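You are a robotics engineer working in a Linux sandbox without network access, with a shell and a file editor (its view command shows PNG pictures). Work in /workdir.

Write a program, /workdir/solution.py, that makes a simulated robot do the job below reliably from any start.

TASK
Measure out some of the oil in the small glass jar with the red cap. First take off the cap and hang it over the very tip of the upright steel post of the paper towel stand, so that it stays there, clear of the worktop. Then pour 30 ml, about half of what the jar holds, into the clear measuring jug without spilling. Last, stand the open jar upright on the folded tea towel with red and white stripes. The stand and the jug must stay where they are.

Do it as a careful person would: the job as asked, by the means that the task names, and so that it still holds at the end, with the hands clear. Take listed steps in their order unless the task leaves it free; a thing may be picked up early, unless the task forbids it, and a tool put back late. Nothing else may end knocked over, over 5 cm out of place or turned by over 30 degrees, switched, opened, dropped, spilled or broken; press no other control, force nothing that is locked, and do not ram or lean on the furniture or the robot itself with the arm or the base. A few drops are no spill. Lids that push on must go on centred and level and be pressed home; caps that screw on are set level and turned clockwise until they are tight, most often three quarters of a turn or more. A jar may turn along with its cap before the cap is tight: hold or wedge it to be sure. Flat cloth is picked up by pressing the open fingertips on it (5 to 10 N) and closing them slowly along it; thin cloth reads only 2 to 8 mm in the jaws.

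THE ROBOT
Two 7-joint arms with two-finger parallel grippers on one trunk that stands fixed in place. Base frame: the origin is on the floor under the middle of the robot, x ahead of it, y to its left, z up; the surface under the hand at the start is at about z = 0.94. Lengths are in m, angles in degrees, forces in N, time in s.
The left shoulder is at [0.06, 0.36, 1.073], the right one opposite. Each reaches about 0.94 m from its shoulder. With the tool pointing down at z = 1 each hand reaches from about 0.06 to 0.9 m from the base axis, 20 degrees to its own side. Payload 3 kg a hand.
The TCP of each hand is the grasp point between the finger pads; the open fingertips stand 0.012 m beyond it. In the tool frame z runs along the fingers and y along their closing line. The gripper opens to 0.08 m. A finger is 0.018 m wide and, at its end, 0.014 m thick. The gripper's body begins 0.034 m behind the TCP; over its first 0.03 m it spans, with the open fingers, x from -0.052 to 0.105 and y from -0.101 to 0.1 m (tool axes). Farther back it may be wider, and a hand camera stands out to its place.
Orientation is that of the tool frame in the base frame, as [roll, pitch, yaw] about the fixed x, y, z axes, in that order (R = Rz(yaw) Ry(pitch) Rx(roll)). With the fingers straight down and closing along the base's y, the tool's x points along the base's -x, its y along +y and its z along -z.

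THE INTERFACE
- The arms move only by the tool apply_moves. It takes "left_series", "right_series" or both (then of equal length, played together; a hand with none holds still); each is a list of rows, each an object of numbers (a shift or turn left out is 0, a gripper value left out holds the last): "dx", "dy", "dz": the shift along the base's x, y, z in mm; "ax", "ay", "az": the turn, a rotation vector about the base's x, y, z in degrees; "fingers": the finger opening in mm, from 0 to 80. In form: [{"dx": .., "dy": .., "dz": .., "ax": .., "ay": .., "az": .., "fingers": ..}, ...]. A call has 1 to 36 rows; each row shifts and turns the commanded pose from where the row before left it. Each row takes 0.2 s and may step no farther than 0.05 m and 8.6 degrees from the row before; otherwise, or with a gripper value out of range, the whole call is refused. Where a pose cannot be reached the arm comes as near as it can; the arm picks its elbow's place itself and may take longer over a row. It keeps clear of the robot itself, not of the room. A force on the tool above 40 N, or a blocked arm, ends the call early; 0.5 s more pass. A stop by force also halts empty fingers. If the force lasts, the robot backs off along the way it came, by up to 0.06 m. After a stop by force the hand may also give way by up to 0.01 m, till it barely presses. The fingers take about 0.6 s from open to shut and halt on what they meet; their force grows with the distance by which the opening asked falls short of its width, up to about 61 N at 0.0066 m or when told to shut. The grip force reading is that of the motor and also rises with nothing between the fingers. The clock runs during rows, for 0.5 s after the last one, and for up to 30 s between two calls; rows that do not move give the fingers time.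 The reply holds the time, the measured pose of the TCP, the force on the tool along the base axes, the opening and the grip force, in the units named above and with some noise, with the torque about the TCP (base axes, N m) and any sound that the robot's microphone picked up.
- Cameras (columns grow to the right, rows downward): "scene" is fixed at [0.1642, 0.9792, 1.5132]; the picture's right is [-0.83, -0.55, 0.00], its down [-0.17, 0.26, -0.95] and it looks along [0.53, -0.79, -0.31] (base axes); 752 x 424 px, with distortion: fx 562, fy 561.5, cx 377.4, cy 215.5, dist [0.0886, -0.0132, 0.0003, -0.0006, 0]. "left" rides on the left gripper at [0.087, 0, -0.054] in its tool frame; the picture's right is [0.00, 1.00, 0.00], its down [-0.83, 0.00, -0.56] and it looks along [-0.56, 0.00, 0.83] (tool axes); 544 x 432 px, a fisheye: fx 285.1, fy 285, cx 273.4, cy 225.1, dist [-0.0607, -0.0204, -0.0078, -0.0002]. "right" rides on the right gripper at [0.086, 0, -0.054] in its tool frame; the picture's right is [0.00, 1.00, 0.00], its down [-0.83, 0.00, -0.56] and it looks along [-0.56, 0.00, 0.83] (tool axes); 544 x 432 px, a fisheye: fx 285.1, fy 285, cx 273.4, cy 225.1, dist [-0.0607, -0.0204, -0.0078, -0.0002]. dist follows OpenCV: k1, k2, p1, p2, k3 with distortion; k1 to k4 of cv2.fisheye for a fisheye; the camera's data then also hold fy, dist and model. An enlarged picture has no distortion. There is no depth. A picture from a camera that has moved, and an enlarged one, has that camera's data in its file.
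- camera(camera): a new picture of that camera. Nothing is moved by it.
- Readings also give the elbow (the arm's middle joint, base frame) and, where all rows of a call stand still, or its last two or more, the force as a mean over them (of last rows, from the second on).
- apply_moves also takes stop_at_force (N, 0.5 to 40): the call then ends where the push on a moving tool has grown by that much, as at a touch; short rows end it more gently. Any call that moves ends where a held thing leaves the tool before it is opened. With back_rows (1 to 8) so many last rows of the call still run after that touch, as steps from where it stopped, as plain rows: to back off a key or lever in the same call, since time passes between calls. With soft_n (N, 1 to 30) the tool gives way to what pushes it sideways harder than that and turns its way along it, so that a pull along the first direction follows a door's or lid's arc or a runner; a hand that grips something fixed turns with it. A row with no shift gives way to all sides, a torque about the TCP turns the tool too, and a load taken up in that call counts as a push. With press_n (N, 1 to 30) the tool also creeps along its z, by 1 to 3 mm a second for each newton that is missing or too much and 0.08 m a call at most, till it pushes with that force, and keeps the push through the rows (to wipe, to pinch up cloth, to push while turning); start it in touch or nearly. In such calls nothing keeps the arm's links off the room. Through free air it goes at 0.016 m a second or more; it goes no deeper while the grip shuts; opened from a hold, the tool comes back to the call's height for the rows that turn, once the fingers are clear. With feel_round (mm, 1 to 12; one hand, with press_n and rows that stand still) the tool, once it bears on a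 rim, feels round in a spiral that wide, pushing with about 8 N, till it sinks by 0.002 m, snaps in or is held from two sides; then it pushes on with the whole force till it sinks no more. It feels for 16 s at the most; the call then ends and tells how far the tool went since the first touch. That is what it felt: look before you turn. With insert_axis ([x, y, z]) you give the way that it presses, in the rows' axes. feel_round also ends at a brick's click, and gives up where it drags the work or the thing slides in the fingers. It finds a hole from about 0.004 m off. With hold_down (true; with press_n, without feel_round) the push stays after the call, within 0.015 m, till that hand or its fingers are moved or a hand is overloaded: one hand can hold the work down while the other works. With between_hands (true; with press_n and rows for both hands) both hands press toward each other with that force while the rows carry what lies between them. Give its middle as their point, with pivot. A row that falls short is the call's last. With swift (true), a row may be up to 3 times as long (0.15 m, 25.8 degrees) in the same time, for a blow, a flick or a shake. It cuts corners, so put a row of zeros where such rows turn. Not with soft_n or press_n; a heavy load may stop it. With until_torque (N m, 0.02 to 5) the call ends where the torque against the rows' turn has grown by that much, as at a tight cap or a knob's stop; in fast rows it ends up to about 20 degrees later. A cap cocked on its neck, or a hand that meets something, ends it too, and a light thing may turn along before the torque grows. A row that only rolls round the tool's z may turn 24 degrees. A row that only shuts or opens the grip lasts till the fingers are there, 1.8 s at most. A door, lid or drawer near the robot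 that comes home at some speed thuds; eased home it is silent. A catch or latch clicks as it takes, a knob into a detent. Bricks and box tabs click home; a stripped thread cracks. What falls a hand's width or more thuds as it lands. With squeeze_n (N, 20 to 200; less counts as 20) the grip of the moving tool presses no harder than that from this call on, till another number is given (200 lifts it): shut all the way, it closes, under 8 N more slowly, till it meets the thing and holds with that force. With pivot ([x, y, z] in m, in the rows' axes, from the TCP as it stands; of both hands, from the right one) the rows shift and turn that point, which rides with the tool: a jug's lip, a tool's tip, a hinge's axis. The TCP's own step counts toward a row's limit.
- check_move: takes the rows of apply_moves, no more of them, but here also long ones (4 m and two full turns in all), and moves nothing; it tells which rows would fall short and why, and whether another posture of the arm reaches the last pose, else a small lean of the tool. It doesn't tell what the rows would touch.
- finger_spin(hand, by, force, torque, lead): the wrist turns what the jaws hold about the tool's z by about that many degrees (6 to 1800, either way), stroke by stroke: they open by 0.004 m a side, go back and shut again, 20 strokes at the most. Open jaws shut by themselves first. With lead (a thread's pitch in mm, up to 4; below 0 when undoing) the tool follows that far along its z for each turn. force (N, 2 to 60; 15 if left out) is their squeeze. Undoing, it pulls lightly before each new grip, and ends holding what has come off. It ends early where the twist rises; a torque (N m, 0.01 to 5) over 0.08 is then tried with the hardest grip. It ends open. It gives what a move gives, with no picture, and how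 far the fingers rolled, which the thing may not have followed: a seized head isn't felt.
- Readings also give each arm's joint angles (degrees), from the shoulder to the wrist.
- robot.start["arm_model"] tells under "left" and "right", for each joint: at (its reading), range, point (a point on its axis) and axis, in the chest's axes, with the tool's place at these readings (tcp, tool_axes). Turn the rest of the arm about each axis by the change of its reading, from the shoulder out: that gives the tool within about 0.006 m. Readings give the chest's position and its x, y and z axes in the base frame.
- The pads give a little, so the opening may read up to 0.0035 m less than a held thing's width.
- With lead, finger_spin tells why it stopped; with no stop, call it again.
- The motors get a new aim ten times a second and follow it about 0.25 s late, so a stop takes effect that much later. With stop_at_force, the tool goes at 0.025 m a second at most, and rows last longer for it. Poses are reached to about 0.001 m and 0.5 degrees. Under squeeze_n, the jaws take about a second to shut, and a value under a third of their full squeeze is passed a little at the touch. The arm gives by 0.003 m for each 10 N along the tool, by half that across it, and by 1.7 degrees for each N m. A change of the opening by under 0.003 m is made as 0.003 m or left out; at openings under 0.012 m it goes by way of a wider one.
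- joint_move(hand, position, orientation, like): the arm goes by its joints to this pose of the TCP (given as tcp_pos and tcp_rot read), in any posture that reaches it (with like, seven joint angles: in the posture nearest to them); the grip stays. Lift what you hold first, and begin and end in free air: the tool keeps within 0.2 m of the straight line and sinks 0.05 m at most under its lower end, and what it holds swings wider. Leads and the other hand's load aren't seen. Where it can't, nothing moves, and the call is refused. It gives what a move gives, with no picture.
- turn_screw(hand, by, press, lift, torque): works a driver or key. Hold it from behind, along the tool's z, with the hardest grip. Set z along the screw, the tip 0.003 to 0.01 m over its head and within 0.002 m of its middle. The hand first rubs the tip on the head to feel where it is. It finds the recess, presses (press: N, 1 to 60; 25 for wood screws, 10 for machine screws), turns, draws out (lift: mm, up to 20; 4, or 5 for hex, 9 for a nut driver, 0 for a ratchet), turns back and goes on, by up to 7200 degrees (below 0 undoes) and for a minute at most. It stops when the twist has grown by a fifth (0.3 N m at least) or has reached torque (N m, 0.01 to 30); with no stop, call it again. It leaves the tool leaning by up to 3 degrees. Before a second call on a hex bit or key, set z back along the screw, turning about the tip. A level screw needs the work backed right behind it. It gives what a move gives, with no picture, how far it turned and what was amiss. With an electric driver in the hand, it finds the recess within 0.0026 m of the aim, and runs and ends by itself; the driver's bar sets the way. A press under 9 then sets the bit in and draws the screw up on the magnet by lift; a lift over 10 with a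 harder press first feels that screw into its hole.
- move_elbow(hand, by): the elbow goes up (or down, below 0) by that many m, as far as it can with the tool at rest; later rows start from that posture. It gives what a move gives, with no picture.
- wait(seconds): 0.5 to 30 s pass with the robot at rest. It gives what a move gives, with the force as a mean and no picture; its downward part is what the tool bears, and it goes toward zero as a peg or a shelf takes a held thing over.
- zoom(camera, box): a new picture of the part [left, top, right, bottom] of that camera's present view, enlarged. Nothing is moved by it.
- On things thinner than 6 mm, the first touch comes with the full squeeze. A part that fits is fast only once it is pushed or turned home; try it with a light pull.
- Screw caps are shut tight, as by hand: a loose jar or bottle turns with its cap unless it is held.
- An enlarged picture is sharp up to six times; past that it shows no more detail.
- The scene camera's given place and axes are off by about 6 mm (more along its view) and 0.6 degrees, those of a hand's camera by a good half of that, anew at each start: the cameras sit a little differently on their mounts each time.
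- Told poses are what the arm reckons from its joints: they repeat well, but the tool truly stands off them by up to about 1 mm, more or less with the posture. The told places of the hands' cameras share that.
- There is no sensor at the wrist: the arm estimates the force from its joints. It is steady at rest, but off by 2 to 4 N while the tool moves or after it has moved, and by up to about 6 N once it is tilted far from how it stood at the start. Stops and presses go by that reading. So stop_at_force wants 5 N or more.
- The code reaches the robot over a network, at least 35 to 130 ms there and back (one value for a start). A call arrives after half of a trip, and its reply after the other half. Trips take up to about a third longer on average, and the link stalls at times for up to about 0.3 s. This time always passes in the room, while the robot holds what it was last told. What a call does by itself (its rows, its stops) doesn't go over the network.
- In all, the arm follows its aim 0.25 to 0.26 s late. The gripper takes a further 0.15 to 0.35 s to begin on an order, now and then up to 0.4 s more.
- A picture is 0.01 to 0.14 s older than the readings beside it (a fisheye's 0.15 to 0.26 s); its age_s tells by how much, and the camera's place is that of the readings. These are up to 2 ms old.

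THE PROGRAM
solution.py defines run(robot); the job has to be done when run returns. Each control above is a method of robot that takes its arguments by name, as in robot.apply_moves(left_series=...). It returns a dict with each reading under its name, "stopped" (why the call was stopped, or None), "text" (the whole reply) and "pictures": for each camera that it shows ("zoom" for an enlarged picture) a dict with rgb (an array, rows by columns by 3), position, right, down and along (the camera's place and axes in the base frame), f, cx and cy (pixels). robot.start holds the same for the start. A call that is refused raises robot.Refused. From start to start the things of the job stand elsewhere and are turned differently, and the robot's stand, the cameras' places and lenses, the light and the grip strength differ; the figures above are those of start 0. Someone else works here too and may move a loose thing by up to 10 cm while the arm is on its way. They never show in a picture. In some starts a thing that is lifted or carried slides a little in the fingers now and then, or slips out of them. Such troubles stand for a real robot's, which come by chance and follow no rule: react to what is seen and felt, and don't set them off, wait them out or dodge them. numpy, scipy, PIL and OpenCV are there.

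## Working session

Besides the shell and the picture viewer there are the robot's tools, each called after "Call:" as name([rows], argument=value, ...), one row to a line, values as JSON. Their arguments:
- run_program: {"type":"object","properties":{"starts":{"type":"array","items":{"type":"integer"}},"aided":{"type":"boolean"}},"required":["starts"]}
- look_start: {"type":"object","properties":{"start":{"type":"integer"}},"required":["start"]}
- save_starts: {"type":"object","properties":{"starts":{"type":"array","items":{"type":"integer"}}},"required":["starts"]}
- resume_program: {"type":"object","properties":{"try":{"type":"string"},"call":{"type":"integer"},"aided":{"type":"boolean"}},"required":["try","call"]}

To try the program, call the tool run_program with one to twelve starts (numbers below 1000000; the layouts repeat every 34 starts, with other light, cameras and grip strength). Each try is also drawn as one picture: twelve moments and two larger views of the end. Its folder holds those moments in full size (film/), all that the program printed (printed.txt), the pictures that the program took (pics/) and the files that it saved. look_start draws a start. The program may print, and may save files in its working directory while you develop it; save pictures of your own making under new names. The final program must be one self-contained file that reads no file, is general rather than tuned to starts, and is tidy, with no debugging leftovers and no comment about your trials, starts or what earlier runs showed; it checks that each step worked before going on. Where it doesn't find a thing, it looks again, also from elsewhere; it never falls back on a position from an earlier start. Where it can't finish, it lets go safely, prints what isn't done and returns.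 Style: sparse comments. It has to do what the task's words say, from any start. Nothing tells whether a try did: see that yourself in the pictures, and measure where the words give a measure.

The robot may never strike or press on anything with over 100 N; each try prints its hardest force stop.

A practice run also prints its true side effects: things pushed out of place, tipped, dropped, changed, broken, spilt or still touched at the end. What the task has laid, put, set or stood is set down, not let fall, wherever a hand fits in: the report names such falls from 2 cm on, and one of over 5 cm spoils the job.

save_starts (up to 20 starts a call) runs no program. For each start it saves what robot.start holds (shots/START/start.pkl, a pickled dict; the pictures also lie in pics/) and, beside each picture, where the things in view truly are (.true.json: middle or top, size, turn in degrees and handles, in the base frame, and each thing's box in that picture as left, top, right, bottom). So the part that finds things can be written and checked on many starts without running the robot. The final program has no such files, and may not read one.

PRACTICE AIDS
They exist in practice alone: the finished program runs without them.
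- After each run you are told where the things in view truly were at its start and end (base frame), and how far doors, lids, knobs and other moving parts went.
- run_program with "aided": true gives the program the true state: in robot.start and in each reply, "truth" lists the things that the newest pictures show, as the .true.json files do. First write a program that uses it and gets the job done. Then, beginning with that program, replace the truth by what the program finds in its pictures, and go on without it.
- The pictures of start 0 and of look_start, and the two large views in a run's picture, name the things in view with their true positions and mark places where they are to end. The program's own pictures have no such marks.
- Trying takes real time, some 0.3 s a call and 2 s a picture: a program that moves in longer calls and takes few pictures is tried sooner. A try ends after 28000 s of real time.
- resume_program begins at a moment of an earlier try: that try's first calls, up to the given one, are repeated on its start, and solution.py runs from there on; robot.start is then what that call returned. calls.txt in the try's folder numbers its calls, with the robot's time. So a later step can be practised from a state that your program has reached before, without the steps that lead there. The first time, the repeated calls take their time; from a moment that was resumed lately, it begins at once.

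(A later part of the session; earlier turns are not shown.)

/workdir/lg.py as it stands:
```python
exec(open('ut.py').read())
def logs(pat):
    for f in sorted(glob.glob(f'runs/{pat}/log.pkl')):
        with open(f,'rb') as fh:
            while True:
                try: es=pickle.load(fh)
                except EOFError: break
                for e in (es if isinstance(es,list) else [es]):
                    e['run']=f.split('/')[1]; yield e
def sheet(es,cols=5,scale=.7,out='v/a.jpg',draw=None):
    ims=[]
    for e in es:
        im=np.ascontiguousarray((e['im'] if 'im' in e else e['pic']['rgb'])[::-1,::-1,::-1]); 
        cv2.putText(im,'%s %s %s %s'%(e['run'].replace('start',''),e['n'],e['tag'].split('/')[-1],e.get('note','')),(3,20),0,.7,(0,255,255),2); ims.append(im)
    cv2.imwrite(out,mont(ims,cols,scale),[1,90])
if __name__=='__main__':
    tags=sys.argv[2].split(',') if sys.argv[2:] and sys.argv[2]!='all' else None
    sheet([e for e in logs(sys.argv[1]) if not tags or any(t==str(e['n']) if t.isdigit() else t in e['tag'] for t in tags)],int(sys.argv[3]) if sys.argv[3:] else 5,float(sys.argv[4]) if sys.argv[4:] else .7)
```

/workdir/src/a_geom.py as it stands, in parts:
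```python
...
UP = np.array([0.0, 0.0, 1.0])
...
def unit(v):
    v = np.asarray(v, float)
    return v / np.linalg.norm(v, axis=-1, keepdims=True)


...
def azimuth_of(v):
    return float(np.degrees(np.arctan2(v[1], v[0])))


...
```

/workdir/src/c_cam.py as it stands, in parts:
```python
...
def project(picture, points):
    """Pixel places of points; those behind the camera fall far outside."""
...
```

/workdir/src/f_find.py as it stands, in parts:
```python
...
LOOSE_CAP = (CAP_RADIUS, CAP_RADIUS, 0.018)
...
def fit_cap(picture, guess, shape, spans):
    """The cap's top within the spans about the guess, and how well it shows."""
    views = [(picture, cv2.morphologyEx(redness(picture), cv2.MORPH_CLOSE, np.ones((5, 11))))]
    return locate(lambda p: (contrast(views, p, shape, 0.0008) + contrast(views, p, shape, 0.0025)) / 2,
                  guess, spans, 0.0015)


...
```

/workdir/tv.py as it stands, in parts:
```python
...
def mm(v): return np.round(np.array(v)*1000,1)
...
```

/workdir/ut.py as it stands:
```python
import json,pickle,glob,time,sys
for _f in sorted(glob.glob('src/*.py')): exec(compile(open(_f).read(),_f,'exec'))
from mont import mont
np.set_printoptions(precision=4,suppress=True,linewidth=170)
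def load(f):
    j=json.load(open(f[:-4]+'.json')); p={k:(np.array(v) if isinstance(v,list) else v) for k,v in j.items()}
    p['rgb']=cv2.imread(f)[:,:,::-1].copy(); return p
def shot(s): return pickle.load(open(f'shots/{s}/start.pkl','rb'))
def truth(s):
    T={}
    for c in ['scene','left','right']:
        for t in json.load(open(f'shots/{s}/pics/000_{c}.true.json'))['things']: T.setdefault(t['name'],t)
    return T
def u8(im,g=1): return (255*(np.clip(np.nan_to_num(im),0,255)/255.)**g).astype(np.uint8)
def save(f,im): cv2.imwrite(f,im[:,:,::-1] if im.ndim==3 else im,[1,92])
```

Call:
run_program(starts=[52,53,66,58,37,38,42,43,44,45,47,63], aided=true)

```text
start 52: the program ran to its end; ended at 293 s after 144 calls; force stops 0; side effects: none; picture: runs/012_start52/film.png
truly, at the start (base frame, m): spice jar middle [0.576, -0.144, 0.991], turned 115.0 degrees; lid middle [0.576, -0.144, 1.037], turned 115.0 degrees; paper towel stand middle [0.829, -0.043, 1.097], turned 6.0 degrees; measuring jug middle [0.726, 0.298, 1.012], turned -71.0 degrees; folded tea towel middle [0.978, 0.268, 0.948], turned 113.0 degrees; drinking glass middle [0.547, -0.38, 1.022], turned 180.0 degrees
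truly, at the end (base frame, m): spice jar middle [0.913, 0.302, 1.008], turned -135.0 degrees; lid middle [0.827, -0.044, 1.246], turned 61.0 degrees; paper towel stand middle [0.829, -0.043, 1.097], turned 6.0 degrees; measuring jug middle [0.726, 0.298, 1.012], turned -71.0 degrees; folded tea towel middle [0.978, 0.268, 0.948], turned 113.0 degrees; drinking glass middle [0.547, -0.38, 1.022], turned 180.0 degrees
level 50.30
tilt 83.17
level 34.91
tilt 85.58
level 28.11
done, poured 29.9 time 292.7

start 53: the program ran to its end; ended at 27 s after 15 calls; force stops 0; side effects: none; picture: runs/012_start53/film.png
truly, at the start (base frame, m): spice jar middle [0.532, 0.021, 0.991], turned -10.0 degrees; lid middle [0.532, 0.021, 1.037], turned -10.0 degrees; paper towel stand middle [0.598, 0.406, 1.097], turned 129.0 degrees; measuring jug middle [0.388, 0.489, 1.012], turned 118.0 degrees; folded tea towel middle [0.486, 0.791, 0.948], turned 96.0 degrees
truly, at the end (base frame, m): spice jar middle [0.532, 0.021, 0.991], turned -10.0 degrees; lid middle [0.532, 0.021, 1.037], turned -10.0 degrees; paper towel stand middle [0.598, 0.406, 1.097], turned 129.0 degrees; measuring jug middle [0.388, 0.489, 1.012], turned 118.0 degrees; folded tea towel middle [0.486, 0.791, 0.948], turned 96.0 degrees
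TROUBLE the jug was not found 13

start 66: the program ran to its end; ended at 61 s after 35 calls; force stops 0; side effects: spice tipped; picture: runs/012_start66/film.png
truly, at the start (base frame, m): spice jar middle [0.718, -0.264, 0.991], turned 135.0 degrees; lid middle [0.718, -0.264, 1.037], turned 135.0 degrees; paper towel stand middle [0.892, -0.011, 1.097], turned -69.0 degrees; measuring jug middle [0.623, -0.057, 1.012], turned -67.0 degrees; folded tea towel middle [0.737, 0.257, 0.948], turned -156.0 degrees
truly, at the end (base frame, m): spice jar middle [0.671, -0.188, 0.963], turned -115.0 degrees; lid middle [0.629, -0.169, 0.963], turned -115.0 degrees; paper towel stand middle [0.892, -0.011, 1.097], turned -69.0 degrees; measuring jug middle [0.623, -0.057, 1.012], turned -67.0 degrees; folded tea towel middle [0.737, 0.257, 0.948], turned -156.0 degrees
TROUBLE the jar was not found 33

start 58: the program ran to its end; ended at 272 s after 145 calls; force stops 0; side effects: none; picture: runs/012_start58/film.png
truly, at the start (base frame, m): spice jar middle [0.482, -0.079, 0.991], turned 96.0 degrees; lid middle [0.482, -0.079, 1.037], turned 96.0 degrees; paper towel stand middle [0.786, -0.054, 1.097], turned -11.0 degrees; measuring jug middle [0.59, 0.233, 1.012], turned 62.0 degrees; folded tea towel middle [0.95, 0.303, 0.948], turned 117.0 degrees
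truly, at the end (base frame, m): spice jar middle [0.949, 0.307, 1.008], turned -108.0 degrees; lid middle [0.787, -0.054, 1.246], turned 70.0 degrees; paper towel stand middle [0.786, -0.054, 1.097], turned -11.0 degrees; measuring jug middle [0.59, 0.233, 1.012], turned 62.0 degrees; folded tea towel middle [0.951, 0.303, 0.948], turned 117.0 degrees; drinking glass middle [0.447, -0.43, 1.022], turned 180.0 degrees
level 49.70
tilt 83.39
level 34.71
tilt 85.98
level 27.21
done, poured 30.3 time 272.4

start 37: the program ran to its end; ended at 142 s after 73 calls; force stops 0; side effects: spice/cap on the floor; spice is still touched; picture: runs/012_start37/film.png
truly, at the start (base frame, m): spice jar middle [0.533, -0.196, 0.991], turned -66.0 degrees; lid middle [0.533, -0.196, 1.037], turned -66.0 degrees; paper towel stand middle [0.805, -0.069, 1.097], turned 115.0 degrees; measuring jug middle [0.646, 0.171, 1.012], turned -87.0 degrees; folded tea towel middle [0.905, 0.173, 0.948], turned -179.0 degrees
truly, at the end (base frame, m): spice jar middle [0.4, 0.001, 1.316], turned 170.0 degrees; lid middle [0.259, -0.007, 0.015], turned -121.0 degrees; paper towel stand middle [0.805, -0.069, 1.097], turned 115.0 degrees; measuring jug middle [0.646, 0.171, 1.012], turned -87.0 degrees; folded tea towel middle [0.905, 0.173, 0.948], turned -179.0 degrees
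truly, parts that move: dishwasher program dial turns from 0 (shut) to 240 (open) degrees: 0 at the start, 0 to 0 on the way, 0 at the end
TROUBLE the right arm was stopped: stopped (right hand): the held thing left the tool; the commanded pose is now the measured one 70

start 38: the program ran to its end; ended at 280 s after 143 calls; force stops 0; side effects: none; picture: runs/012_start38/film.png
truly, at the start (base frame, m): spice jar middle [0.517, -0.116, 0.991], turned -54.0 degrees; lid middle [0.517, -0.116, 1.037], turned -54.0 degrees; paper towel stand middle [0.672, -0.192, 1.097], turned 106.0 degrees; measuring jug middle [0.571, 0.119, 1.012], turned 29.0 degrees; folded tea towel middle [0.9, 0.122, 0.948], turned -103.0 degrees
truly, at the end (base frame, m): spice jar middle [0.903, 0.119, 1.008], turned -121.0 degrees; lid middle [0.668, -0.194, 1.236], turned 114.0 degrees; paper towel stand middle [0.672, -0.192, 1.097], turned 106.0 degrees; measuring jug middle [0.571, 0.119, 1.012], turned 30.0 degrees; folded tea towel middle [0.9, 0.122, 0.948], turned -103.0 degrees
level 50.00
tilt 83.28
level 30.61
tilt 84.23
level 27.11
done, poured 30.8 time 279.8

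start 42: the program ran to its end; ended at 298 s after 157 calls; force stops 0; side effects: none; picture: runs/012_start42/film.png
truly, at the start (base frame, m): spice jar middle [0.441, -0.089, 0.991], turned 45.0 degrees; lid middle [0.441, -0.089, 1.037], turned 45.0 degrees; paper towel stand middle [0.671, -0.161, 1.097], turned -81.0 degrees; measuring jug middle [0.632, 0.228, 1.012], turned -95.0 degrees; folded tea towel middle [0.859, 0.184, 0.948], turned 65.0 degrees
truly, at the end (base frame, m): spice jar middle [0.854, 0.183, 1.008], turned -134.0 degrees; lid middle [0.667, -0.162, 1.236], turned 75.0 degrees; paper towel stand middle [0.671, -0.161, 1.097], turned -81.0 degrees; measuring jug middle [0.632, 0.228, 1.012], turned -95.0 degrees; folded tea towel middle [0.859, 0.184, 0.948], turned 65.0 degrees
level 49.70
tilt 83.39
level 33.41
tilt 85.51
level 27.51
done, poured 29.9 time 297.9

start 43: the program ran to its end; ended at 290 s after 143 calls; force stops 0; side effects: none; picture: runs/012_start43/film.png
truly, at the start (base frame, m): spice jar middle [0.642, -0.063, 0.991], turned -93.0 degrees; lid middle [0.642, -0.063, 1.037], turned -93.0 degrees; paper towel stand middle [0.813, -0.215, 1.097], turned -46.0 degrees; measuring jug middle [0.665, 0.217, 1.012], turned 12.0 degrees; folded tea towel middle [0.963, 0.245, 0.948], turned -20.0 degrees
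truly, at the end (base frame, m): spice jar middle [0.94, 0.253, 1.008], turned -112.0 degrees; lid middle [0.81, -0.218, 1.236], turned 111.0 degrees; paper towel stand middle [0.813, -0.215, 1.097], turned -46.0 degrees; measuring jug middle [0.665, 0.217, 1.012], turned 12.0 degrees; folded tea towel middle [0.963, 0.245, 0.948], turned -20.0 degrees
level 49.90
tilt 83.32
level 34.71
tilt 85.81
level 28.31
done, poured 29.1 time 290.2

start 44: the program ran to its end; ended at 299 s after 154 calls; force stops 0; side effects: none; picture: runs/012_start44/film.png
truly, at the start (base frame, m): spice jar middle [0.397, 0.062, 0.991], turned -115.0 degrees; lid middle [0.397, 0.062, 1.037], turned -115.0 degrees; paper towel stand middle [0.616, 0.0, 1.097], turned 101.0 degrees; measuring jug middle [0.59, 0.268, 1.012], turned -161.0 degrees; folded tea towel middle [0.844, 0.297, 0.948], turned -29.0 degrees
truly, at the end (base frame, m): spice jar middle [0.838, 0.299, 1.008], turned -130.0 degrees; lid middle [0.616, -0.002, 1.247], turned 166.0 degrees; paper towel stand middle [0.616, 0.0, 1.097], turned 101.0 degrees; measuring jug middle [0.59, 0.268, 1.012], turned -161.0 degrees; folded tea towel middle [0.844, 0.296, 0.948], turned -29.0 degrees; drinking glass middle [0.497, -0.38, 1.022], turned 180.0 degrees
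level 50.30
tilt 83.17
level 35.41
tilt 85.76
level 29.21
tilt 86.09
level 28.71
done, poured 29.1 time 298.6

start 45: the program ran to its end; ended at 268 s after 140 calls; force stops 0; side effects: none; picture: runs/012_start45/film.png
truly, at the start (base frame, m): spice jar middle [0.389, -0.003, 0.991], turned -121.0 degrees; lid middle [0.389, -0.003, 1.037], turned -121.0 degrees; paper towel stand middle [0.8, -0.186, 1.097], turned -149.0 degrees; measuring jug middle [0.585, 0.212, 1.012], turned 101.0 degrees; folded tea towel middle [0.829, 0.25, 0.948], turned 47.0 degrees
truly, at the end (base frame, m): spice jar middle [0.825, 0.248, 1.008], turned -114.0 degrees; lid middle [0.799, -0.187, 1.246], turned 99.0 degrees; paper towel stand middle [0.8, -0.186, 1.097], turned -149.0 degrees; measuring jug middle [0.585, 0.212, 1.012], turned 101.0 degrees; folded tea towel middle [0.829, 0.25, 0.948], turned 47.0 degrees; drinking glass middle [0.497, -0.43, 1.022], turned 180.0 degrees
truly, parts that move: dishwasher program dial turns from 0 (shut) to 240 (open) degrees: 0 at the start, 0 to 0 on the way, 0 at the end
level 49.90
tilt 83.32
level 32.71
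tilt 85.08
level 27.91
done, poured 29.6 time 268.0

start 47: the program ran to its end; ended at 319 s after 156 calls; force stops 0; side effects: none; picture: runs/012_start47/film.png
truly, at the start (base frame, m): spice jar middle [0.509, -0.075, 0.991], turned 65.0 degrees; lid middle [0.509, -0.075, 1.037], turned 65.0 degrees; paper towel stand middle [0.785, 0.01, 1.097], turned -89.0 degrees; measuring jug middle [0.587, 0.139, 1.012], turned -48.0 degrees; folded tea towel middle [0.957, 0.217, 0.948], turned -5.0 degrees
truly, at the end (base frame, m): spice jar middle [0.944, 0.261, 1.008], turned -114.0 degrees; lid middle [0.785, 0.008, 1.246], turned 99.0 degrees; paper towel stand middle [0.785, 0.01, 1.097], turned -89.0 degrees; measuring jug middle [0.587, 0.139, 1.012], turned -48.0 degrees; folded tea towel middle [0.957, 0.217, 0.948], turned -5.0 degrees
level 50.00
tilt 83.28
level 33.31
tilt 85.21
level 28.81
done, poured 28.5 time 318.9

start 63: the program ran to its end; ended at 339 s after 165 calls; force stops 0; side effects: none; picture: runs/012_start63/film.png
truly, at the start (base frame, m): spice jar middle [0.498, -0.224, 0.991], turned 100.0 degrees; lid middle [0.498, -0.224, 1.037], turned 100.0 degrees; paper towel stand middle [0.836, -0.132, 1.097], turned -11.0 degrees; measuring jug middle [0.665, 0.295, 1.012], turned 76.0 degrees; folded tea towel middle [0.956, 0.283, 0.948], turned -120.0 degrees
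truly, at the end (base frame, m): spice jar middle [0.942, 0.272, 1.008], turned -101.0 degrees; lid middle [0.834, -0.132, 1.246], turned 59.0 degrees; paper towel stand middle [0.836, -0.132, 1.097], turned -11.0 degrees; measuring jug middle [0.665, 0.295, 1.012], turned 76.0 degrees; folded tea towel middle [0.957, 0.283, 0.948], turned -120.0 degrees; drinking glass middle [0.547, -0.43, 1.022], turned 180.0 degrees
truly, parts that move: dishwasher program dial turns from 0 (shut) to 240 (open) degrees: 0 at the start, 0 to 0 on the way, 0 at the end
level 50.40
tilt 83.13
level 34.21
tilt 85.25
level 29.91
tilt 85.80
level 27.31
done, poured 31.1 time 339.2
```

```bash
cd /workdir; echo == 53; cut -c1-200 runs/012_start53/dev.txt; echo == 66; sed -n '14,30p' runs/012_start66/dev.txt | cut -c1-250; echo == 37; tail -22 runs/012_start37/dev.txt | cut -c1-250; for s in 38 42 43; do echo == $s; grep -A3 -E "hang_cap/(feel|see_cap)" runs/012_start$s/dev.txt | grep -E "hang_cap|fit" | cut -c1-220; done
```

```text
== 53
      find_island (([0.2483, 0.2461, 0.0] yaw45) 0.7646) (6.2s)
      find_stand ([0.5943, 0.4076, 1.254] 0.989) (1.3s)
      find_jug ([0.3874, 0.5601, 1.085] 0.3677) (1.0s)
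1 survey/look_over/reach joint 6.2 left [0.3162, 0.5163, 1.3261] F [0.1, -2.8, 0.9] w 0.0799 0.0799  dq 1
3   PIC survey/look_over left {} TRUE foot [0.532, 0.021, 0.9395] 0 -10.0 cap [0.532, 0.021, 1.046] 0
      find_jug ([0.6562, 1.0357, 1.085] 0.3848) (2.8s)
4 survey/find_jug/search/look_over/reach joint 10.6 left [0.3721, 0.4378, 1.3262] F [-1.9, -0.5, -1.4] w 0.0799 0.0799  dq 1
6   PIC survey/find_jug/search/look_over left {} TRUE foot [0.532, 0.021, 0.9395] 0 -10.0 cap [0.532, 0.021, 1.046] 0
      find_jug ([0.3965, 0.4781, 1.085] 0.3651) (1.6s)
7 survey/find_jug/search/look_over/reach joint 16.0 left [0.4071, 0.3857, 1.3264] F [-1.1, 0.4, -0.1] w 0.0799 0.0799  dq 2
9   PIC survey/find_jug/search/look_over left {} TRUE foot [0.532, 0.021, 0.9395] 0 -10.0 cap [0.532, 0.021, 1.046] 0
      find_jug ([0.3954, 0.4785, 1.085] 0.389) (2.2s)
10 survey/find_jug/search/look_over/reach joint 21.1 left [0.3951, 0.4423, 1.3287] F [-0.6, -1.9, 0.2] w 0.0799 0.0799  dq 1
11 survey/find_jug/search/look_over/reach joint 22.9 left [0.3796, 0.499, 1.3262] F [0.8, -1.6, 1.2] w 0.0799 0.0799  dq 1
13   PIC survey/find_jug/search/look_over left {} TRUE foot [0.532, 0.021, 0.9395] 0 -10.0 cap [0.532, 0.021, 1.046] 0
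      find_jug ([0.3946, 0.4785, 1.085] 0.3872) (6.0s)
TROUBLE the jug was not found
14   PIC  left {} TRUE foot [0.532, 0.021, 0.9395] 0 -10.0 cap [0.532, 0.021, 1.046] 0
15   PIC  right {} TRUE foot [0.532, 0.021, 0.9395] 0 -10.0 cap [0.532, 0.021, 1.046] 0
== 66
9   PIC pick_jar/centre_cap/see_cap right {} TRUE foot [0.718, -0.264, 0.9395] 0 135.0 cap [0.718, -0.264, 1.046] 0
      fit_cap ([0.7152, -0.2659, 1.0456] 0.9938) (0.7s)
10 pick_jar/centre_cap/slide apply 29.3 right [0.7206, -0.2649, 1.1157] F [0.4, -1.2, -0.7] w 0.0801 0.0801  
12   PIC pick_jar/centre_cap/see_cap right {} TRUE foot [0.718, -0.264, 0.9395] 0 135.0 cap [0.718, -0.264, 1.046] 0
      fit_cap ([0.7191, -0.265, 1.0463] 0.9932) (0.7s)
13 pick_jar/approach/slide apply 32.6 right [0.7181, -0.263, 1.075] F [0.6, -2.6, 1.4] w 0.0801 0.0801  
14 pick_jar/approach/feel apply 35.4 right [0.718, -0.263, 1.0357] F [-0.7, -1.6, 1.1] w 0.0801 0.0801  
16   PIC pick_jar/see_cap right {} TRUE foot [0.718, -0.264, 0.9395] 0 135.0 cap [0.718, -0.264, 1.046] 0
      fit_cap ([0.7174, -0.2639, 1.046] 0.6999) (0.0s)
17 pick_jar/lift_jar/shut_on/grip apply 38.6 right [0.718, -0.263, 1.0357] F [-0.5, -1.8, 1.2] w 0.0801 0.0385  
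18 pick_jar/lift_jar/shift/slide apply 40.8 right [0.7179, -0.2639, 1.0562] F [0.1, -1.3, -0.4] w 0.0801 0.0385  
19 pick_jar/lift_jar/shift/slide apply 42.4 right [0.7175, -0.2637, 1.1168] F [0.5, -1.9, 1.6] w 0.0801 0.0 stopped in row 5 (right hand): the held thing left the tool; the commanded pose is now the measured one 
20 pick_jar/let_go/grip apply 44.4 right [0.7176, -0.2636, 1.1167] F [-1.0, -2.4, 0.8] w 0.0801 0.0799  
21 pick_jar/slide apply 45.2 right [0.7199, -0.2644, 1.1156] F [-0.3, -2.4, 2.4] w 0.0801 0.0799  
23   PIC pick_jar right {} TRUE foot [0.671, -0.188, 0.9115] 90 -115.0 cap [0.629, -0.169, 0.972] 90
      find_cap ([0.6495, -0.2227, 1.046] 0.3334) (0.4s)
24 pick_jar/find_jar/search/look_over/reach joint 48.5 right [0.6273, -0.2767, 1.3264] F [-0.7, -1.3, -0.1] w 0.0801 0.0799  dq 1
== 37
52 unscrew/slide apply 89.2 right [0.3993, 0.0013, 1.3684] F [-4.8, 4.1, 0.8] w 0.0447 0.0376  
53 unscrew finge 108.8 right [0.3997, 0.0009, 1.376] F [-1.9, 1.9, -0.4] w 0.0447 0.0381 it has come off its thread and is still held 0.0], [0.0, 0.0, 1.0]]|fingers rolled: -280.0|strokes: 3|stopped: it has come off its thread and is still held
54 unscrew/shut_on/grip apply 110.2 right [0.3996, 0.0008, 1.3761] F [-1.9, 1.8, -0.4] w 0.0447 0.0381  
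55 unscrew/feel apply 112.2 right [0.3997, 0.0007, 1.3884] F [-3.6, 2.7, -1.0] w 0.0447 0.0381  
56 regrip_cap/feel apply 115.3 right [0.3998, 0.0009, 1.3693] F [-2.2, 2.6, -1.2] w 0.0447 0.0381 stopped in row 13 (right hand): the force on the tool changed by as much as was asked; the commanded pose now lies on the row's line, as far along as th
57 regrip_cap/let_go/grip apply 117.1 right [0.3999, 0.0009, 1.3692] F [-2.2, 2.0, -1.7] w 0.0447 0.07  
58 regrip_cap/back_off/shift/slide apply 118.7 right [0.3994, -0.0002, 1.4301] F [-1.8, 1.9, -0.6] w 0.0447 0.07  
59 regrip_cap/reach joint 120.5 right [0.3876, -0.0184, 1.4349] F [-2.4, 3.6, 0.0] w 0.0447 0.07  dq 0
60 regrip_cap/reach joint 122.0 right [0.3826, -0.0479, 1.4368] F [-1.9, 2.1, -0.7] w 0.0447 0.07  dq 0
61 regrip_cap/reach joint 123.8 right [0.4002, -0.0564, 1.4078] F [-1.2, 1.5, -0.6] w 0.0447 0.07  dq 0
63   PIC regrip_cap/see_cap right {'left': [0.4, 0.0012, 1.2644]} TRUE foot [0.4, 0.0, 1.2645] 0 170.0 cap [0.4, 0.0, 1.374] 0
      fit_cap ([0.3996, 0.0012, 1.3748] 0.9088) (0.0s)
64 regrip_cap/approach/slide apply 126.1 right [0.3995, -0.0317, 1.3907] F [1.0, 2.7, -0.9] w 0.0447 0.07  
65 regrip_cap/approach/feel apply 128.8 right [0.4001, 0.0012, 1.3676] F [-1.9, 1.7, -2.1] w 0.0447 0.07  
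66 regrip_cap/shut_on/grip apply 132.2 right [0.3998, 0.0013, 1.3678] F [-1.9, 1.8, -1.9] w 0.0447 0.0383  
67 regrip_cap/shift/slide apply 135.3 right [0.3998, 0.0017, 1.4079] F [0.7, 1.9, -1.6] w 0.0447 0.0383  
68 regrip_cap/back_off/shift/slide apply 136.9 right [0.3995, -0.0484, 1.4423] F [-1.7, 2.1, -2.8] w 0.0447 0.0383  
69 hang_cap/reach joint 139.1 right [0.6086, -0.0789, 1.352] F [-2.3, 0.3, -0.2] w 0.0447 0.0383  dq 1
70 hang_cap/reach joint 140.4 right [0.6612, -0.0809, 1.3287] F [2.4, 2.3, -4.7] w 0.0447 0.0304 stopped (right hand): the held thing left the tool; the commanded pose is now the measured one dq 27 heard: thud
TROUBLE the right arm was stopped: stopped (right hand): the held thing left the tool; the commanded pose is now the measured one
72   PIC  left {'left': [0.4005, 0.0013, 1.2637]} TRUE foot [0.4, 0.001, 1.2645] 0 170.0 cap [0.271, -0.002, 0.031] 143
73   PIC  right {'left': [0.4005, 0.0013, 1.2637]} TRUE foot [0.4, 0.001, 1.2645] 0 170.0 cap [0.261, -0.009, 0.023] 163
== 38
70   PIC hang_cap/see_cap right {'left': [0.4009, -0.0001, 1.2632]} TRUE foot [0.4, -0.001, 1.2625] 1 -165.0 cap [0.625, -0.25, 1.289] 1
      fit_cap ([0.6269, -0.2479, 1.2918] 0.6649) (0.0s)
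71 hang_cap/shift/slide apply 138.7 right [0.6715, -0.1919, 1.279] F [2.7, 0.1, 1.6] w 0.0443 0.0386  
72 hang_cap/feel apply 143.0 right [0.6717, -0.1917, 1.2498] F [3.2, -0.7, 2.4] w 0.0443 0.0386 stopped in row 19 (right hand): the force on the tool changed by as much as was asked; the commanded pose now lies on the ro
73 hang_cap/let_go/grip apply 144.8 right [0.6717, -0.1917, 1.2498] F [3.1, -0.5, 1.8] w 0.0443 0.0596  
74 hang_cap/back_off/shift/slide apply 146.5 right [0.6156, -0.2067, 1.29] F [3.4, -0.2, 1.7] w 0.0443 0.0596  
76   PIC hang_cap/see_cap right {'left': [0.4009, -0.0001, 1.2632]} TRUE foot [0.4, -0.001, 1.2625] 1 -165.0 cap [0.668, -0.194, 1.245] 60
      fit_cap ([0.667, -0.1933, 1.2551] 0.3811) (0.0s)
77 hang_cap/grip apply 149.4 right [0.6159, -0.2065, 1.2896] F [3.3, -0.1, 1.9] w 0.0443 0.0796  
== 42
85   PIC hang_cap/see_cap right {'left': [0.401, 0.0007, 1.2641]} TRUE foot [0.4, -0.003, 1.2635] 0 -166.0 cap [0.614, -0.213, 1.289] 0
      fit_cap ([0.6176, -0.2118, 1.2912] 0.7229) (0.0s)
86 hang_cap/shift/slide apply 158.2 right [0.6714, -0.1608, 1.2789] F [-1.6, -0.7, 0.5] w 0.044 0.0384  
87 hang_cap/feel apply 162.5 right [0.6714, -0.1609, 1.2504] F [-1.4, -0.5, 0.1] w 0.044 0.0384 stopped in row 19 (right hand): the force on the tool changed by as much as was asked; the commanded pose now lies on the ro
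88 hang_cap/let_go/grip apply 164.2 right [0.6714, -0.1609, 1.2504] F [-1.7, 0.5, -0.6] w 0.044 0.0604  
89 hang_cap/back_off/shift/slide apply 166.0 right [0.6169, -0.1783, 1.2901] F [-1.8, -0.9, -0.3] w 0.044 0.0604  
91   PIC hang_cap/see_cap right {'left': [0.401, 0.0007, 1.2641]} TRUE foot [0.4, -0.003, 1.2635] 0 -166.0 cap [0.667, -0.162, 1.245] 60
      fit_cap ([0.669, -0.1611, 1.2566] 0.3256) (0.1s)
92 hang_cap/grip apply 168.8 right [0.6168, -0.1783, 1.2904] F [-1.5, -0.9, -0.1] w 0.044 0.08  
== 43
69   PIC hang_cap/see_cap right {'left': [0.3983, 0.0, 1.2632]} TRUE foot [0.4, -0.002, 1.2625] 0 -165.0 cap [0.752, -0.26, 1.289] 0
      fit_cap ([0.7549, -0.2602, 1.2918] 0.79) (0.0s)
70 hang_cap/shift/slide apply 142.4 right [0.8118, -0.2159, 1.2782] F [1.4, 4.6, 1.3] w 0.0443 0.0387  
71 hang_cap/feel apply 146.8 right [0.811, -0.2166, 1.2501] F [2.0, 4.8, 0.1] w 0.0443 0.0387 stopped in row 19 (right hand): the force on the tool changed by as much as was asked; the commanded pose now lies on the row'
72 hang_cap/let_go/grip apply 148.6 right [0.811, -0.2166, 1.25] F [1.9, 4.8, -0.6] w 0.0443 0.0598  
73 hang_cap/back_off/shift/slide apply 150.4 right [0.7555, -0.2271, 1.29] F [2.3, 4.7, -0.8] w 0.0443 0.0598  
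75   PIC hang_cap/see_cap right {'left': [0.3983, 0.0, 1.2632]} TRUE foot [0.4, -0.002, 1.2625] 0 -165.0 cap [0.81, -0.218, 1.245] 60
      fit_cap ([0.8067, -0.2193, 1.2541] 0.2686) (0.0s)
76 hang_cap/grip apply 153.4 right [0.7556, -0.2269, 1.2898] F [2.2, 4.8, -0.8] w 0.0443 0.0797  
```

```bash
cd /workdir; python3 lg.py "012_start[345][2348]" hang_cap/see_cap 5 .7
```

```text
(no output)
```

View /workdir/v/a.jpg

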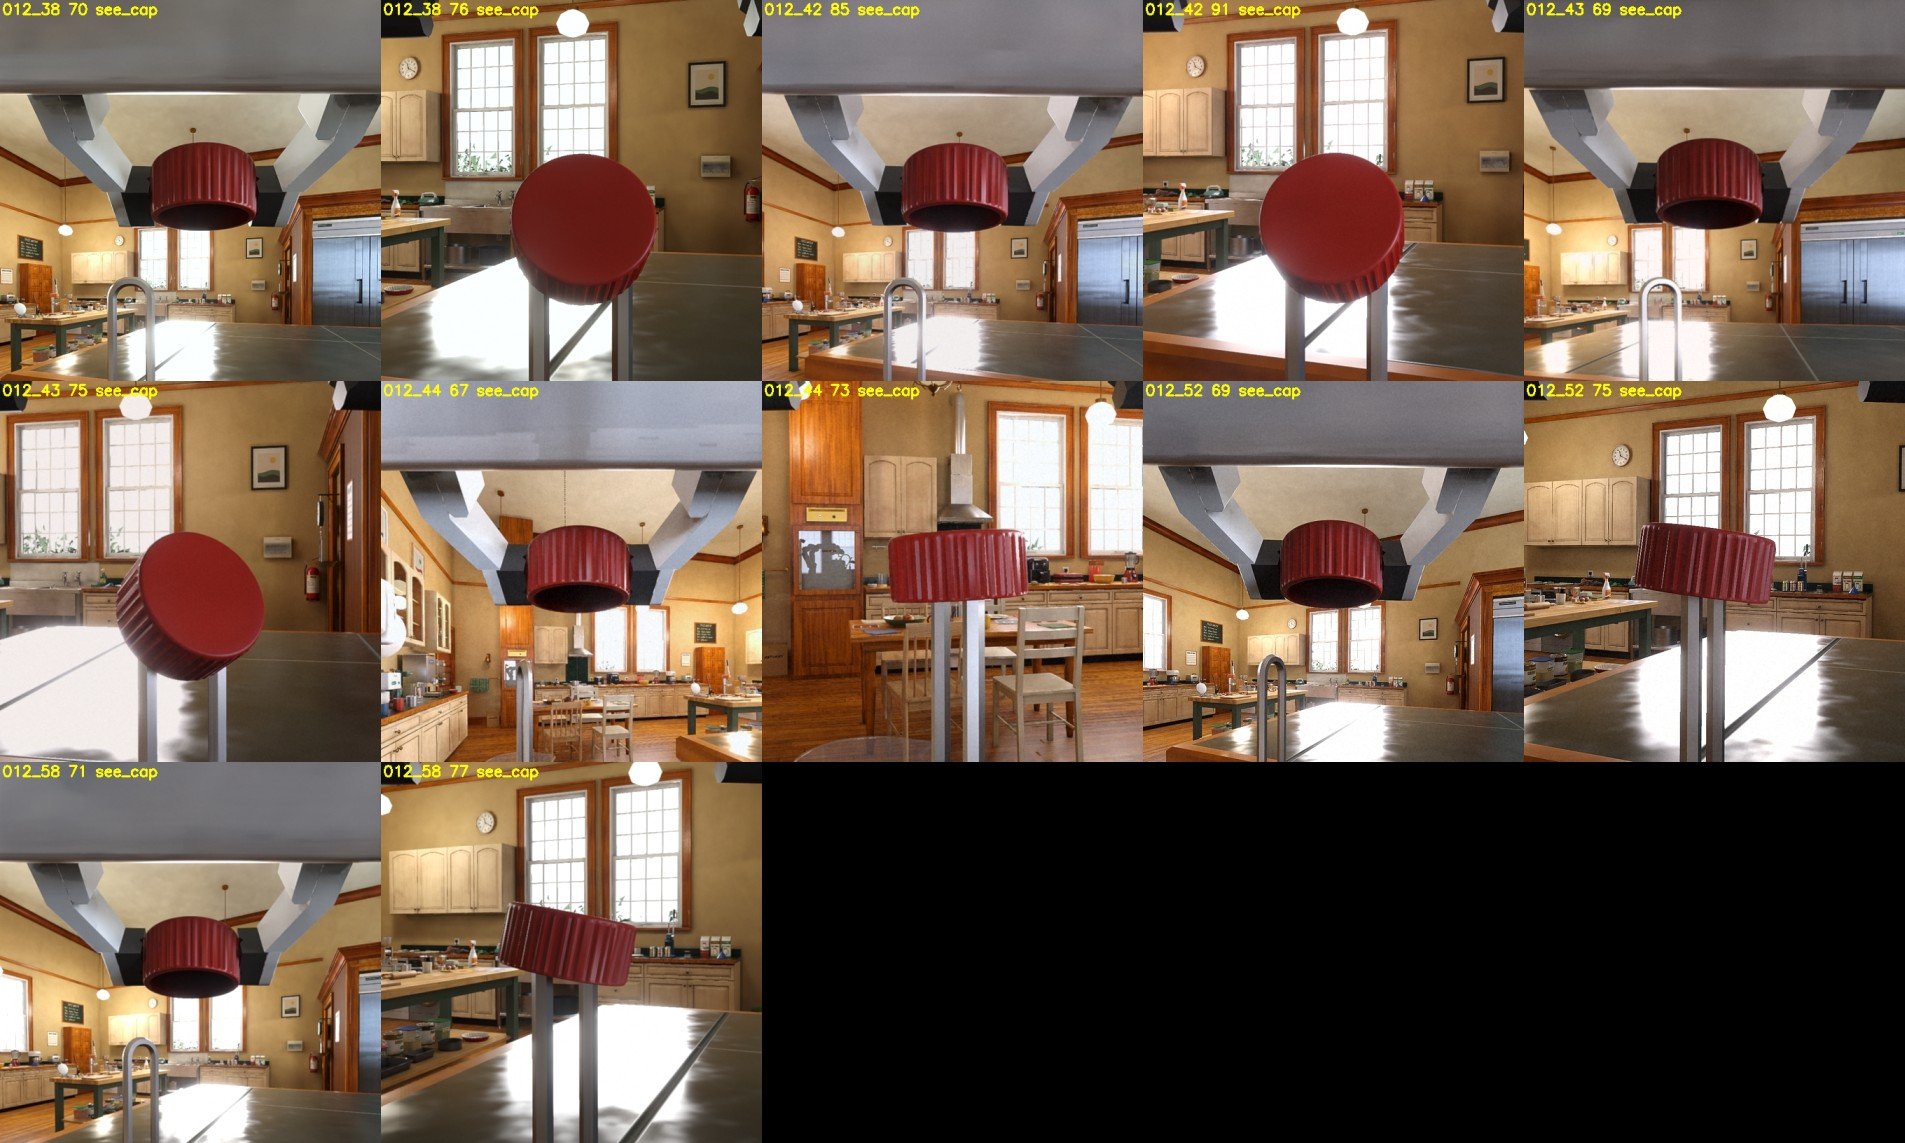

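```bash
cd /workdir; cat > /tmp/c2.py <<'P'
exec(open('tv.py').read())
import collections,re
R=collections.defaultdict(list)
for pat in ('011_*','012_*'):
  for e in logs(pat):
    if e['tag'].startswith('hang_cap') or e['tag'].startswith('regrip'): R[e['run']].append(e)
for run,es in R.items():
    c=[e for e in es if e['tag']=='hang_cap/see_cap']
    if len(c)<2: continue
    e=c[0]; place,ax=e['pose'][e['hand']]; al=unit(ax[:,2]*[1,1,0]); B=np.array([al,ax[:,1],UP])
    true=np.array(e['T']['lid']['centre'])+.009*UP; g=e['guess']+.01*UP
    a,fa=fit_cap(e['pic'],g,LOOSE_CAP,np.array([.008*UP]))
    b,fb=fit_cap(e['pic'],g,LOOSE_CAP,np.array([.008*UP,.008*al]))
    d,fd=fit_cap(e['pic'],g,LOOSE_CAP,np.array([.008*UP,.008*al,.003*ax[:,1]]))
    S=e['T']['paper towel stand']; tip=np.r_[S['centre'][:2],1.254]
    print(run[-2:],'cap',mm(B@(a-true)),round(fa,2),mm(B@(b-true)),round(fb,2),mm(B@(d-true)),round(fd,2),'post',mm(B@(e['know']['tip']-tip)),'loop',round((S['yaw']-azimuth_of(al)+90)%180-90),'tilt',c[1]['T']['lid']['tilt'])
P
python3 /tmp/c2.py; python3 lg.py "012_start53" all 3 1.1
```

```text
34 cap [-0.1  0.3  0.7] 0.7 [1.2 0.3 1.3] 0.74 [2.6 0.7 2. ] 0.73 post [-0.   0.5 -0.2] loop -49 tilt 8
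36 cap [-0.6  0.3  1.5] 0.55 [3.2 0.3 3.5] 0.61 [ 2.8 -0.3  3.4] 0.66 post [-0.3 -0.5  0.7] loop 66 tilt 7
39 cap [ 1.8 -0.1  1.2] 0.73 [ 2.3 -0.1  1.4] 0.74 [ 3.4 -0.3  1.9] 0.74 post [-0.2  0.6 -0.4] loop -47 tilt 4
40 cap [1.4 0.2 1.4] 0.89 [0.9 0.2 1.3] 0.89 [ 0.6 -0.8  1.1] 0.9 post [-0.3 -0.1 -0.6] loop 12 tilt 7
38 cap [2.4 1.6 2.8] 0.66 [4.5 1.6 3.5] 0.72 [4.3 1.3 3.6] 0.73 post [-0.   0.4  0.9] loop -89 tilt 60
42 cap [ 3.8 -0.   2.2] 0.72 [ 4.2 -0.   2.4] 0.72 [ 1.8 -0.7  1.5] 0.76 post [ 0.2 -0.2  0. ] loop 81 tilt 60
43 cap [ 2.8 -0.7  2.8] 0.79 [ 1.5 -0.7  2.3] 0.8 [ 2.  -1.5  2.5] 0.81 post [-1.4 -1.  -0.3] loop -57 tilt 60
44 cap [-1.   0.1  1.1] 0.78 [0.4 0.1 1.7] 0.81 [ 0.8 -0.8  1.8] 0.8 post [-2.8 -0.3 -0.5] loop 23 tilt 4
45 cap [ 1.6 -0.5  1.3] 0.83 [ 1.1 -0.5  1. ] 0.84 [ 2.3 -0.9  1.5] 0.84 post [-0.   0.3 -0.2] loop 17 tilt 11
47 cap [1.2 0.5 1.4] 0.81 [3.  0.5 2.1] 0.86 [ 2.6 -0.9  2.1] 0.9 post [-0.6 -1.1 -0.6] loop 49 tilt 7
52 cap [0.3 0.  1.8] 0.71 [2.7 0.  2.6] 0.74 [ 0.7 -1.3  1.7] 0.81 post [-1.3 -0.8  0.1] loop -16 tilt 7
58 cap [-0.9  0.3  1. ] 0.58 [0.8 0.3 1.5] 0.59 [-0.1 -1.2  1.1] 0.7 post [-0.9 -1.3 -0.1] loop -34 tilt 11
63 cap [0.8 0.1 1.5] 0.81 [-0.3  0.1  0.9] 0.81 [ 0.3 -0.2  1.2] 0.81 post [-2.  -0.2 -0.2] loop -27 tilt 11
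```

View /workdir/v/a.jpg

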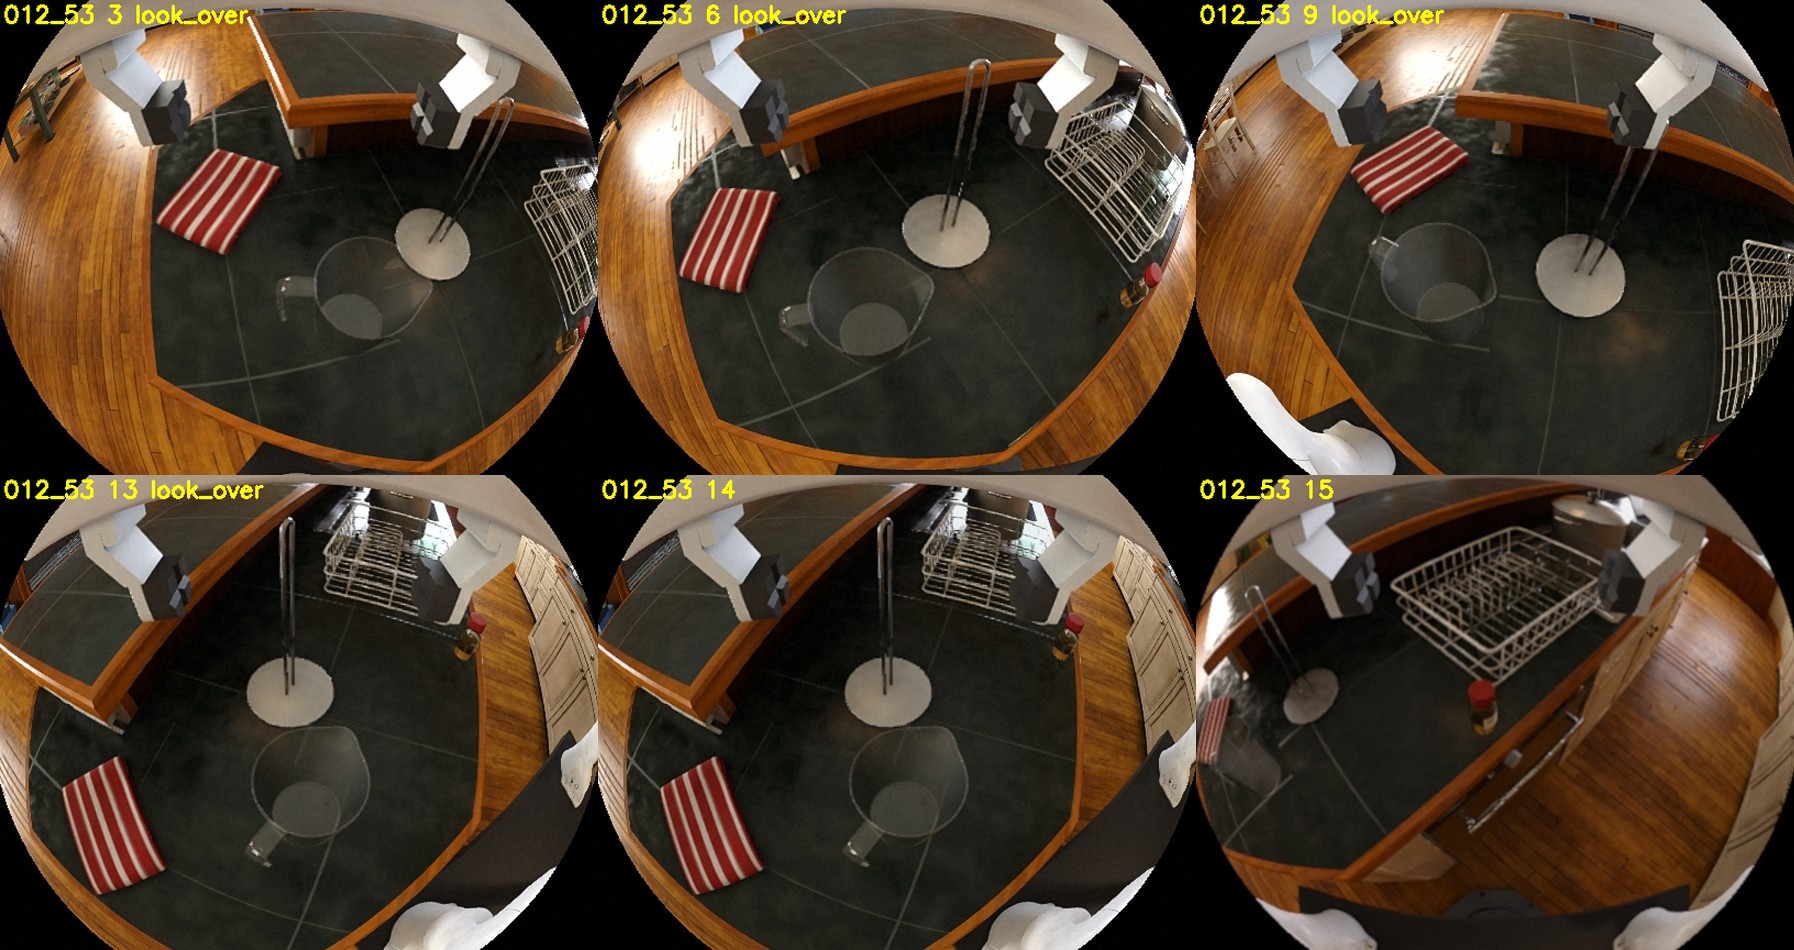

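```bash
cd /workdir; cat > /tmp/s1.py <<'P'
exec(open('tv.py').read())
import collections
for run in sorted(x.split('/')[1] for x in glob.glob('runs/'+sys.argv[1]+'/log.pkl')):
    out=[];last=None
    for e in logs(run):
        if 'spice jar' not in e['T']: continue
        J=e['T']['spice jar']
        for h in e['held']:
            if e['tag'].startswith(('hang_cap','give')): continue
            p,ax=e['pose'][h]; c=(np.array(J['centre'])-p)@ax
            out.append('%s:%s%s t%d y%d'%(e['tag'].split('/')[-2 if '/' in e['tag'] else 0][:4],h[0],np.round(c*1000).astype(int).tolist(),J['tilt'],J['yaw']))
    print(run[-2:],' '.join(out).replace(', ',','))
P
python3 /tmp/s1.py '012_*'
```

```text
37 unsc:l[-10,0,-3] t0 y170 regr:l[-10,0,-2] t0 y170 :l[-10,-1,-3] t0 y170 :l[-10,-1,-3] t0 y170
38 unsc:l[-8,0,-2] t1 y-170 regr:l[-7,0,-1] t1 y-165 meas:l[-7,0,-1] t1 y-165 tip_:l[-8,0,1] t56 y-154 meas:l[-7,0,0] t1 y-165 tip_:l[-8,0,0] t56 y-154 meas:l[-7,0,-1] t1 y-165 pass:l[-8,0,-1] t1 y-165 take:r[-32,-1,-3] t1 y-165 stan:l[34,0,32] t1 y-122
42 unsc:l[-10,0,-2] t0 y-172 regr:l[-10,0,1] t0 y-166 meas:l[-9,0,0] t0 y-166 tip_:l[-9,0,1] t55 y-139 meas:l[-10,0,0] t0 y-166 tip_:l[-10,0,1] t55 y-138 meas:l[-10,1,1] t0 y-166 pass:l[-10,1,1] t0 y-166 take:r[-34,-1,-5] t0 y-166 stan:l[27,0,35] t1 y-134
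43 unsc:l[-10,0,-2] t1 y-170 regr:l[-9,0,0] t0 y-165 meas:l[-9,0,0] t0 y-165 tip_:l[-9,-1,1] t55 y-140 meas:l[-9,0,1] t0 y-165 tip_:l[-10,0,0] t55 y-141 meas:l[-9,-1,0] t0 y-165 pass:l[-9,0,0] t0 y-165 take:r[-33,0,-3] t0 y-165 stan:l[34,0,30] t0 y-112
44 unsc:l[-9,0,-3] t0 y-172 regr:l[-10,-1,-3] t0 y-171 meas:l[-9,-1,-3] t0 y-170 tip_:l[-9,0,-4] t55 y-139 meas:l[-9,-1,-4] t0 y-170 tip_:l[-9,-1,-3] t55 y-139 meas:l[-9,0,-3] t1 y-170 tip_:l[-9,0,-4] t54 y-138 meas:l[-9,0,-4] t0 y-170 pass:l[-9,0,-4] t0 y-170 take:r[-32,0,0] t0 y-170 stan:l[33,0,33] t0 y-130
45 unsc:l[-9,0,-1] t0 y-174 regr:l[-8,0,0] t0 y-166 meas:l[-9,0,0] t0 y-166 tip_:l[-9,0,0] t55 y-145 meas:l[-9,0,1] t0 y-166 tip_:l[-8,0,0] t55 y-145 meas:l[-9,0,0] t0 y-166 pass:l[-9,0,0] t0 y-166 take:r[-32,0,-3] t0 y-166 stan:l[29,0,37] t0 y-114
47 unsc:l[-9,0,0] t1 y-173 regr:l[-9,0,1] t1 y-166 meas:l[-9,0,0] t1 y-166 tip_:l[-9,0,1] t56 y-149 meas:l[-10,1,0] t0 y-166 tip_:l[-9,0,1] t56 y-149 meas:l[-10,0,0] t0 y-166 pass:l[-10,0,0] t0 y-166 take:r[-33,0,-1] t0 y-166 stan:l[35,0,31] t1 y-114
52 unsc:l[-9,0,-2] t0 y172 regr:l[-9,0,-3] t0 y172 meas:l[-9,0,-2] t0 y172 tip_:l[-10,0,-2] t55 y-145 meas:l[-9,0,-3] t0 y172 tip_:l[-9,0,-2] t55 y-145 meas:l[-8,0,-2] t0 y172 pass:l[-8,0,-2] t0 y171 take:r[-33,0,-1] t0 y171 stan:l[31,-1,35] t1 y-134
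53 
58 unsc:l[-9,0,-2] t0 y173 regr:l[-8,0,-2] t1 y172 meas:l[-9,0,0] t1 y168 tip_:l[-9,0,0] t55 y-158 meas:l[-9,0,1] t1 y167 tip_:l[-8,0,0] t54 y-158 meas:l[-9,0,0] t1 y167 pass:l[-9,0,0] t1 y167 take:r[-32,0,-3] t1 y166 stan:l[31,0,40] t2 y-108
63 unsc:l[-10,0,-2] t0 y174 regr:l[-9,0,-2] t0 y174 meas:l[-10,0,-3] t0 y174 tip_:l[-9,0,-3] t55 y-147 meas:l[-9,0,-2] t0 y174 tip_:l[-9,0,-2] t55 y-147 meas:l[-10,0,-2] t0 y174 tip_:l[-9,1,-2] t55 y-147 meas:l[-9,0,-2] t0 y174 pass:l[-10,1,-2] t0 y174 take:r[-33,0,0] t0 y174 stan:l[31,0,35] t1 y-101
66 
```

```bash
cd /workdir; cat > /tmp/l1.py <<'P'
exec(open('tv.py').read())
es=[]
for pat in ('011_start46','012_start66'):
  for e in logs(pat):
    if e['T']['spice jar']['tilt']>45 and e['n']<34:
        c=np.array(e['T']['spice jar']['centre'])
        im=e['pic']['rgb'].copy(); u,v=project(e['pic'],c).astype(int)
        im=cv2.copyMakeBorder(im,200,200,200,200,0)[v+200-110:v+200+110,u+200-110:u+200+110]
        e['im']=cv2.resize(im,None,fx=2,fy=2); es.append(e)
sheet(es,4,1)
P
python3 /tmp/l1.py
```

```text
(no output)
```

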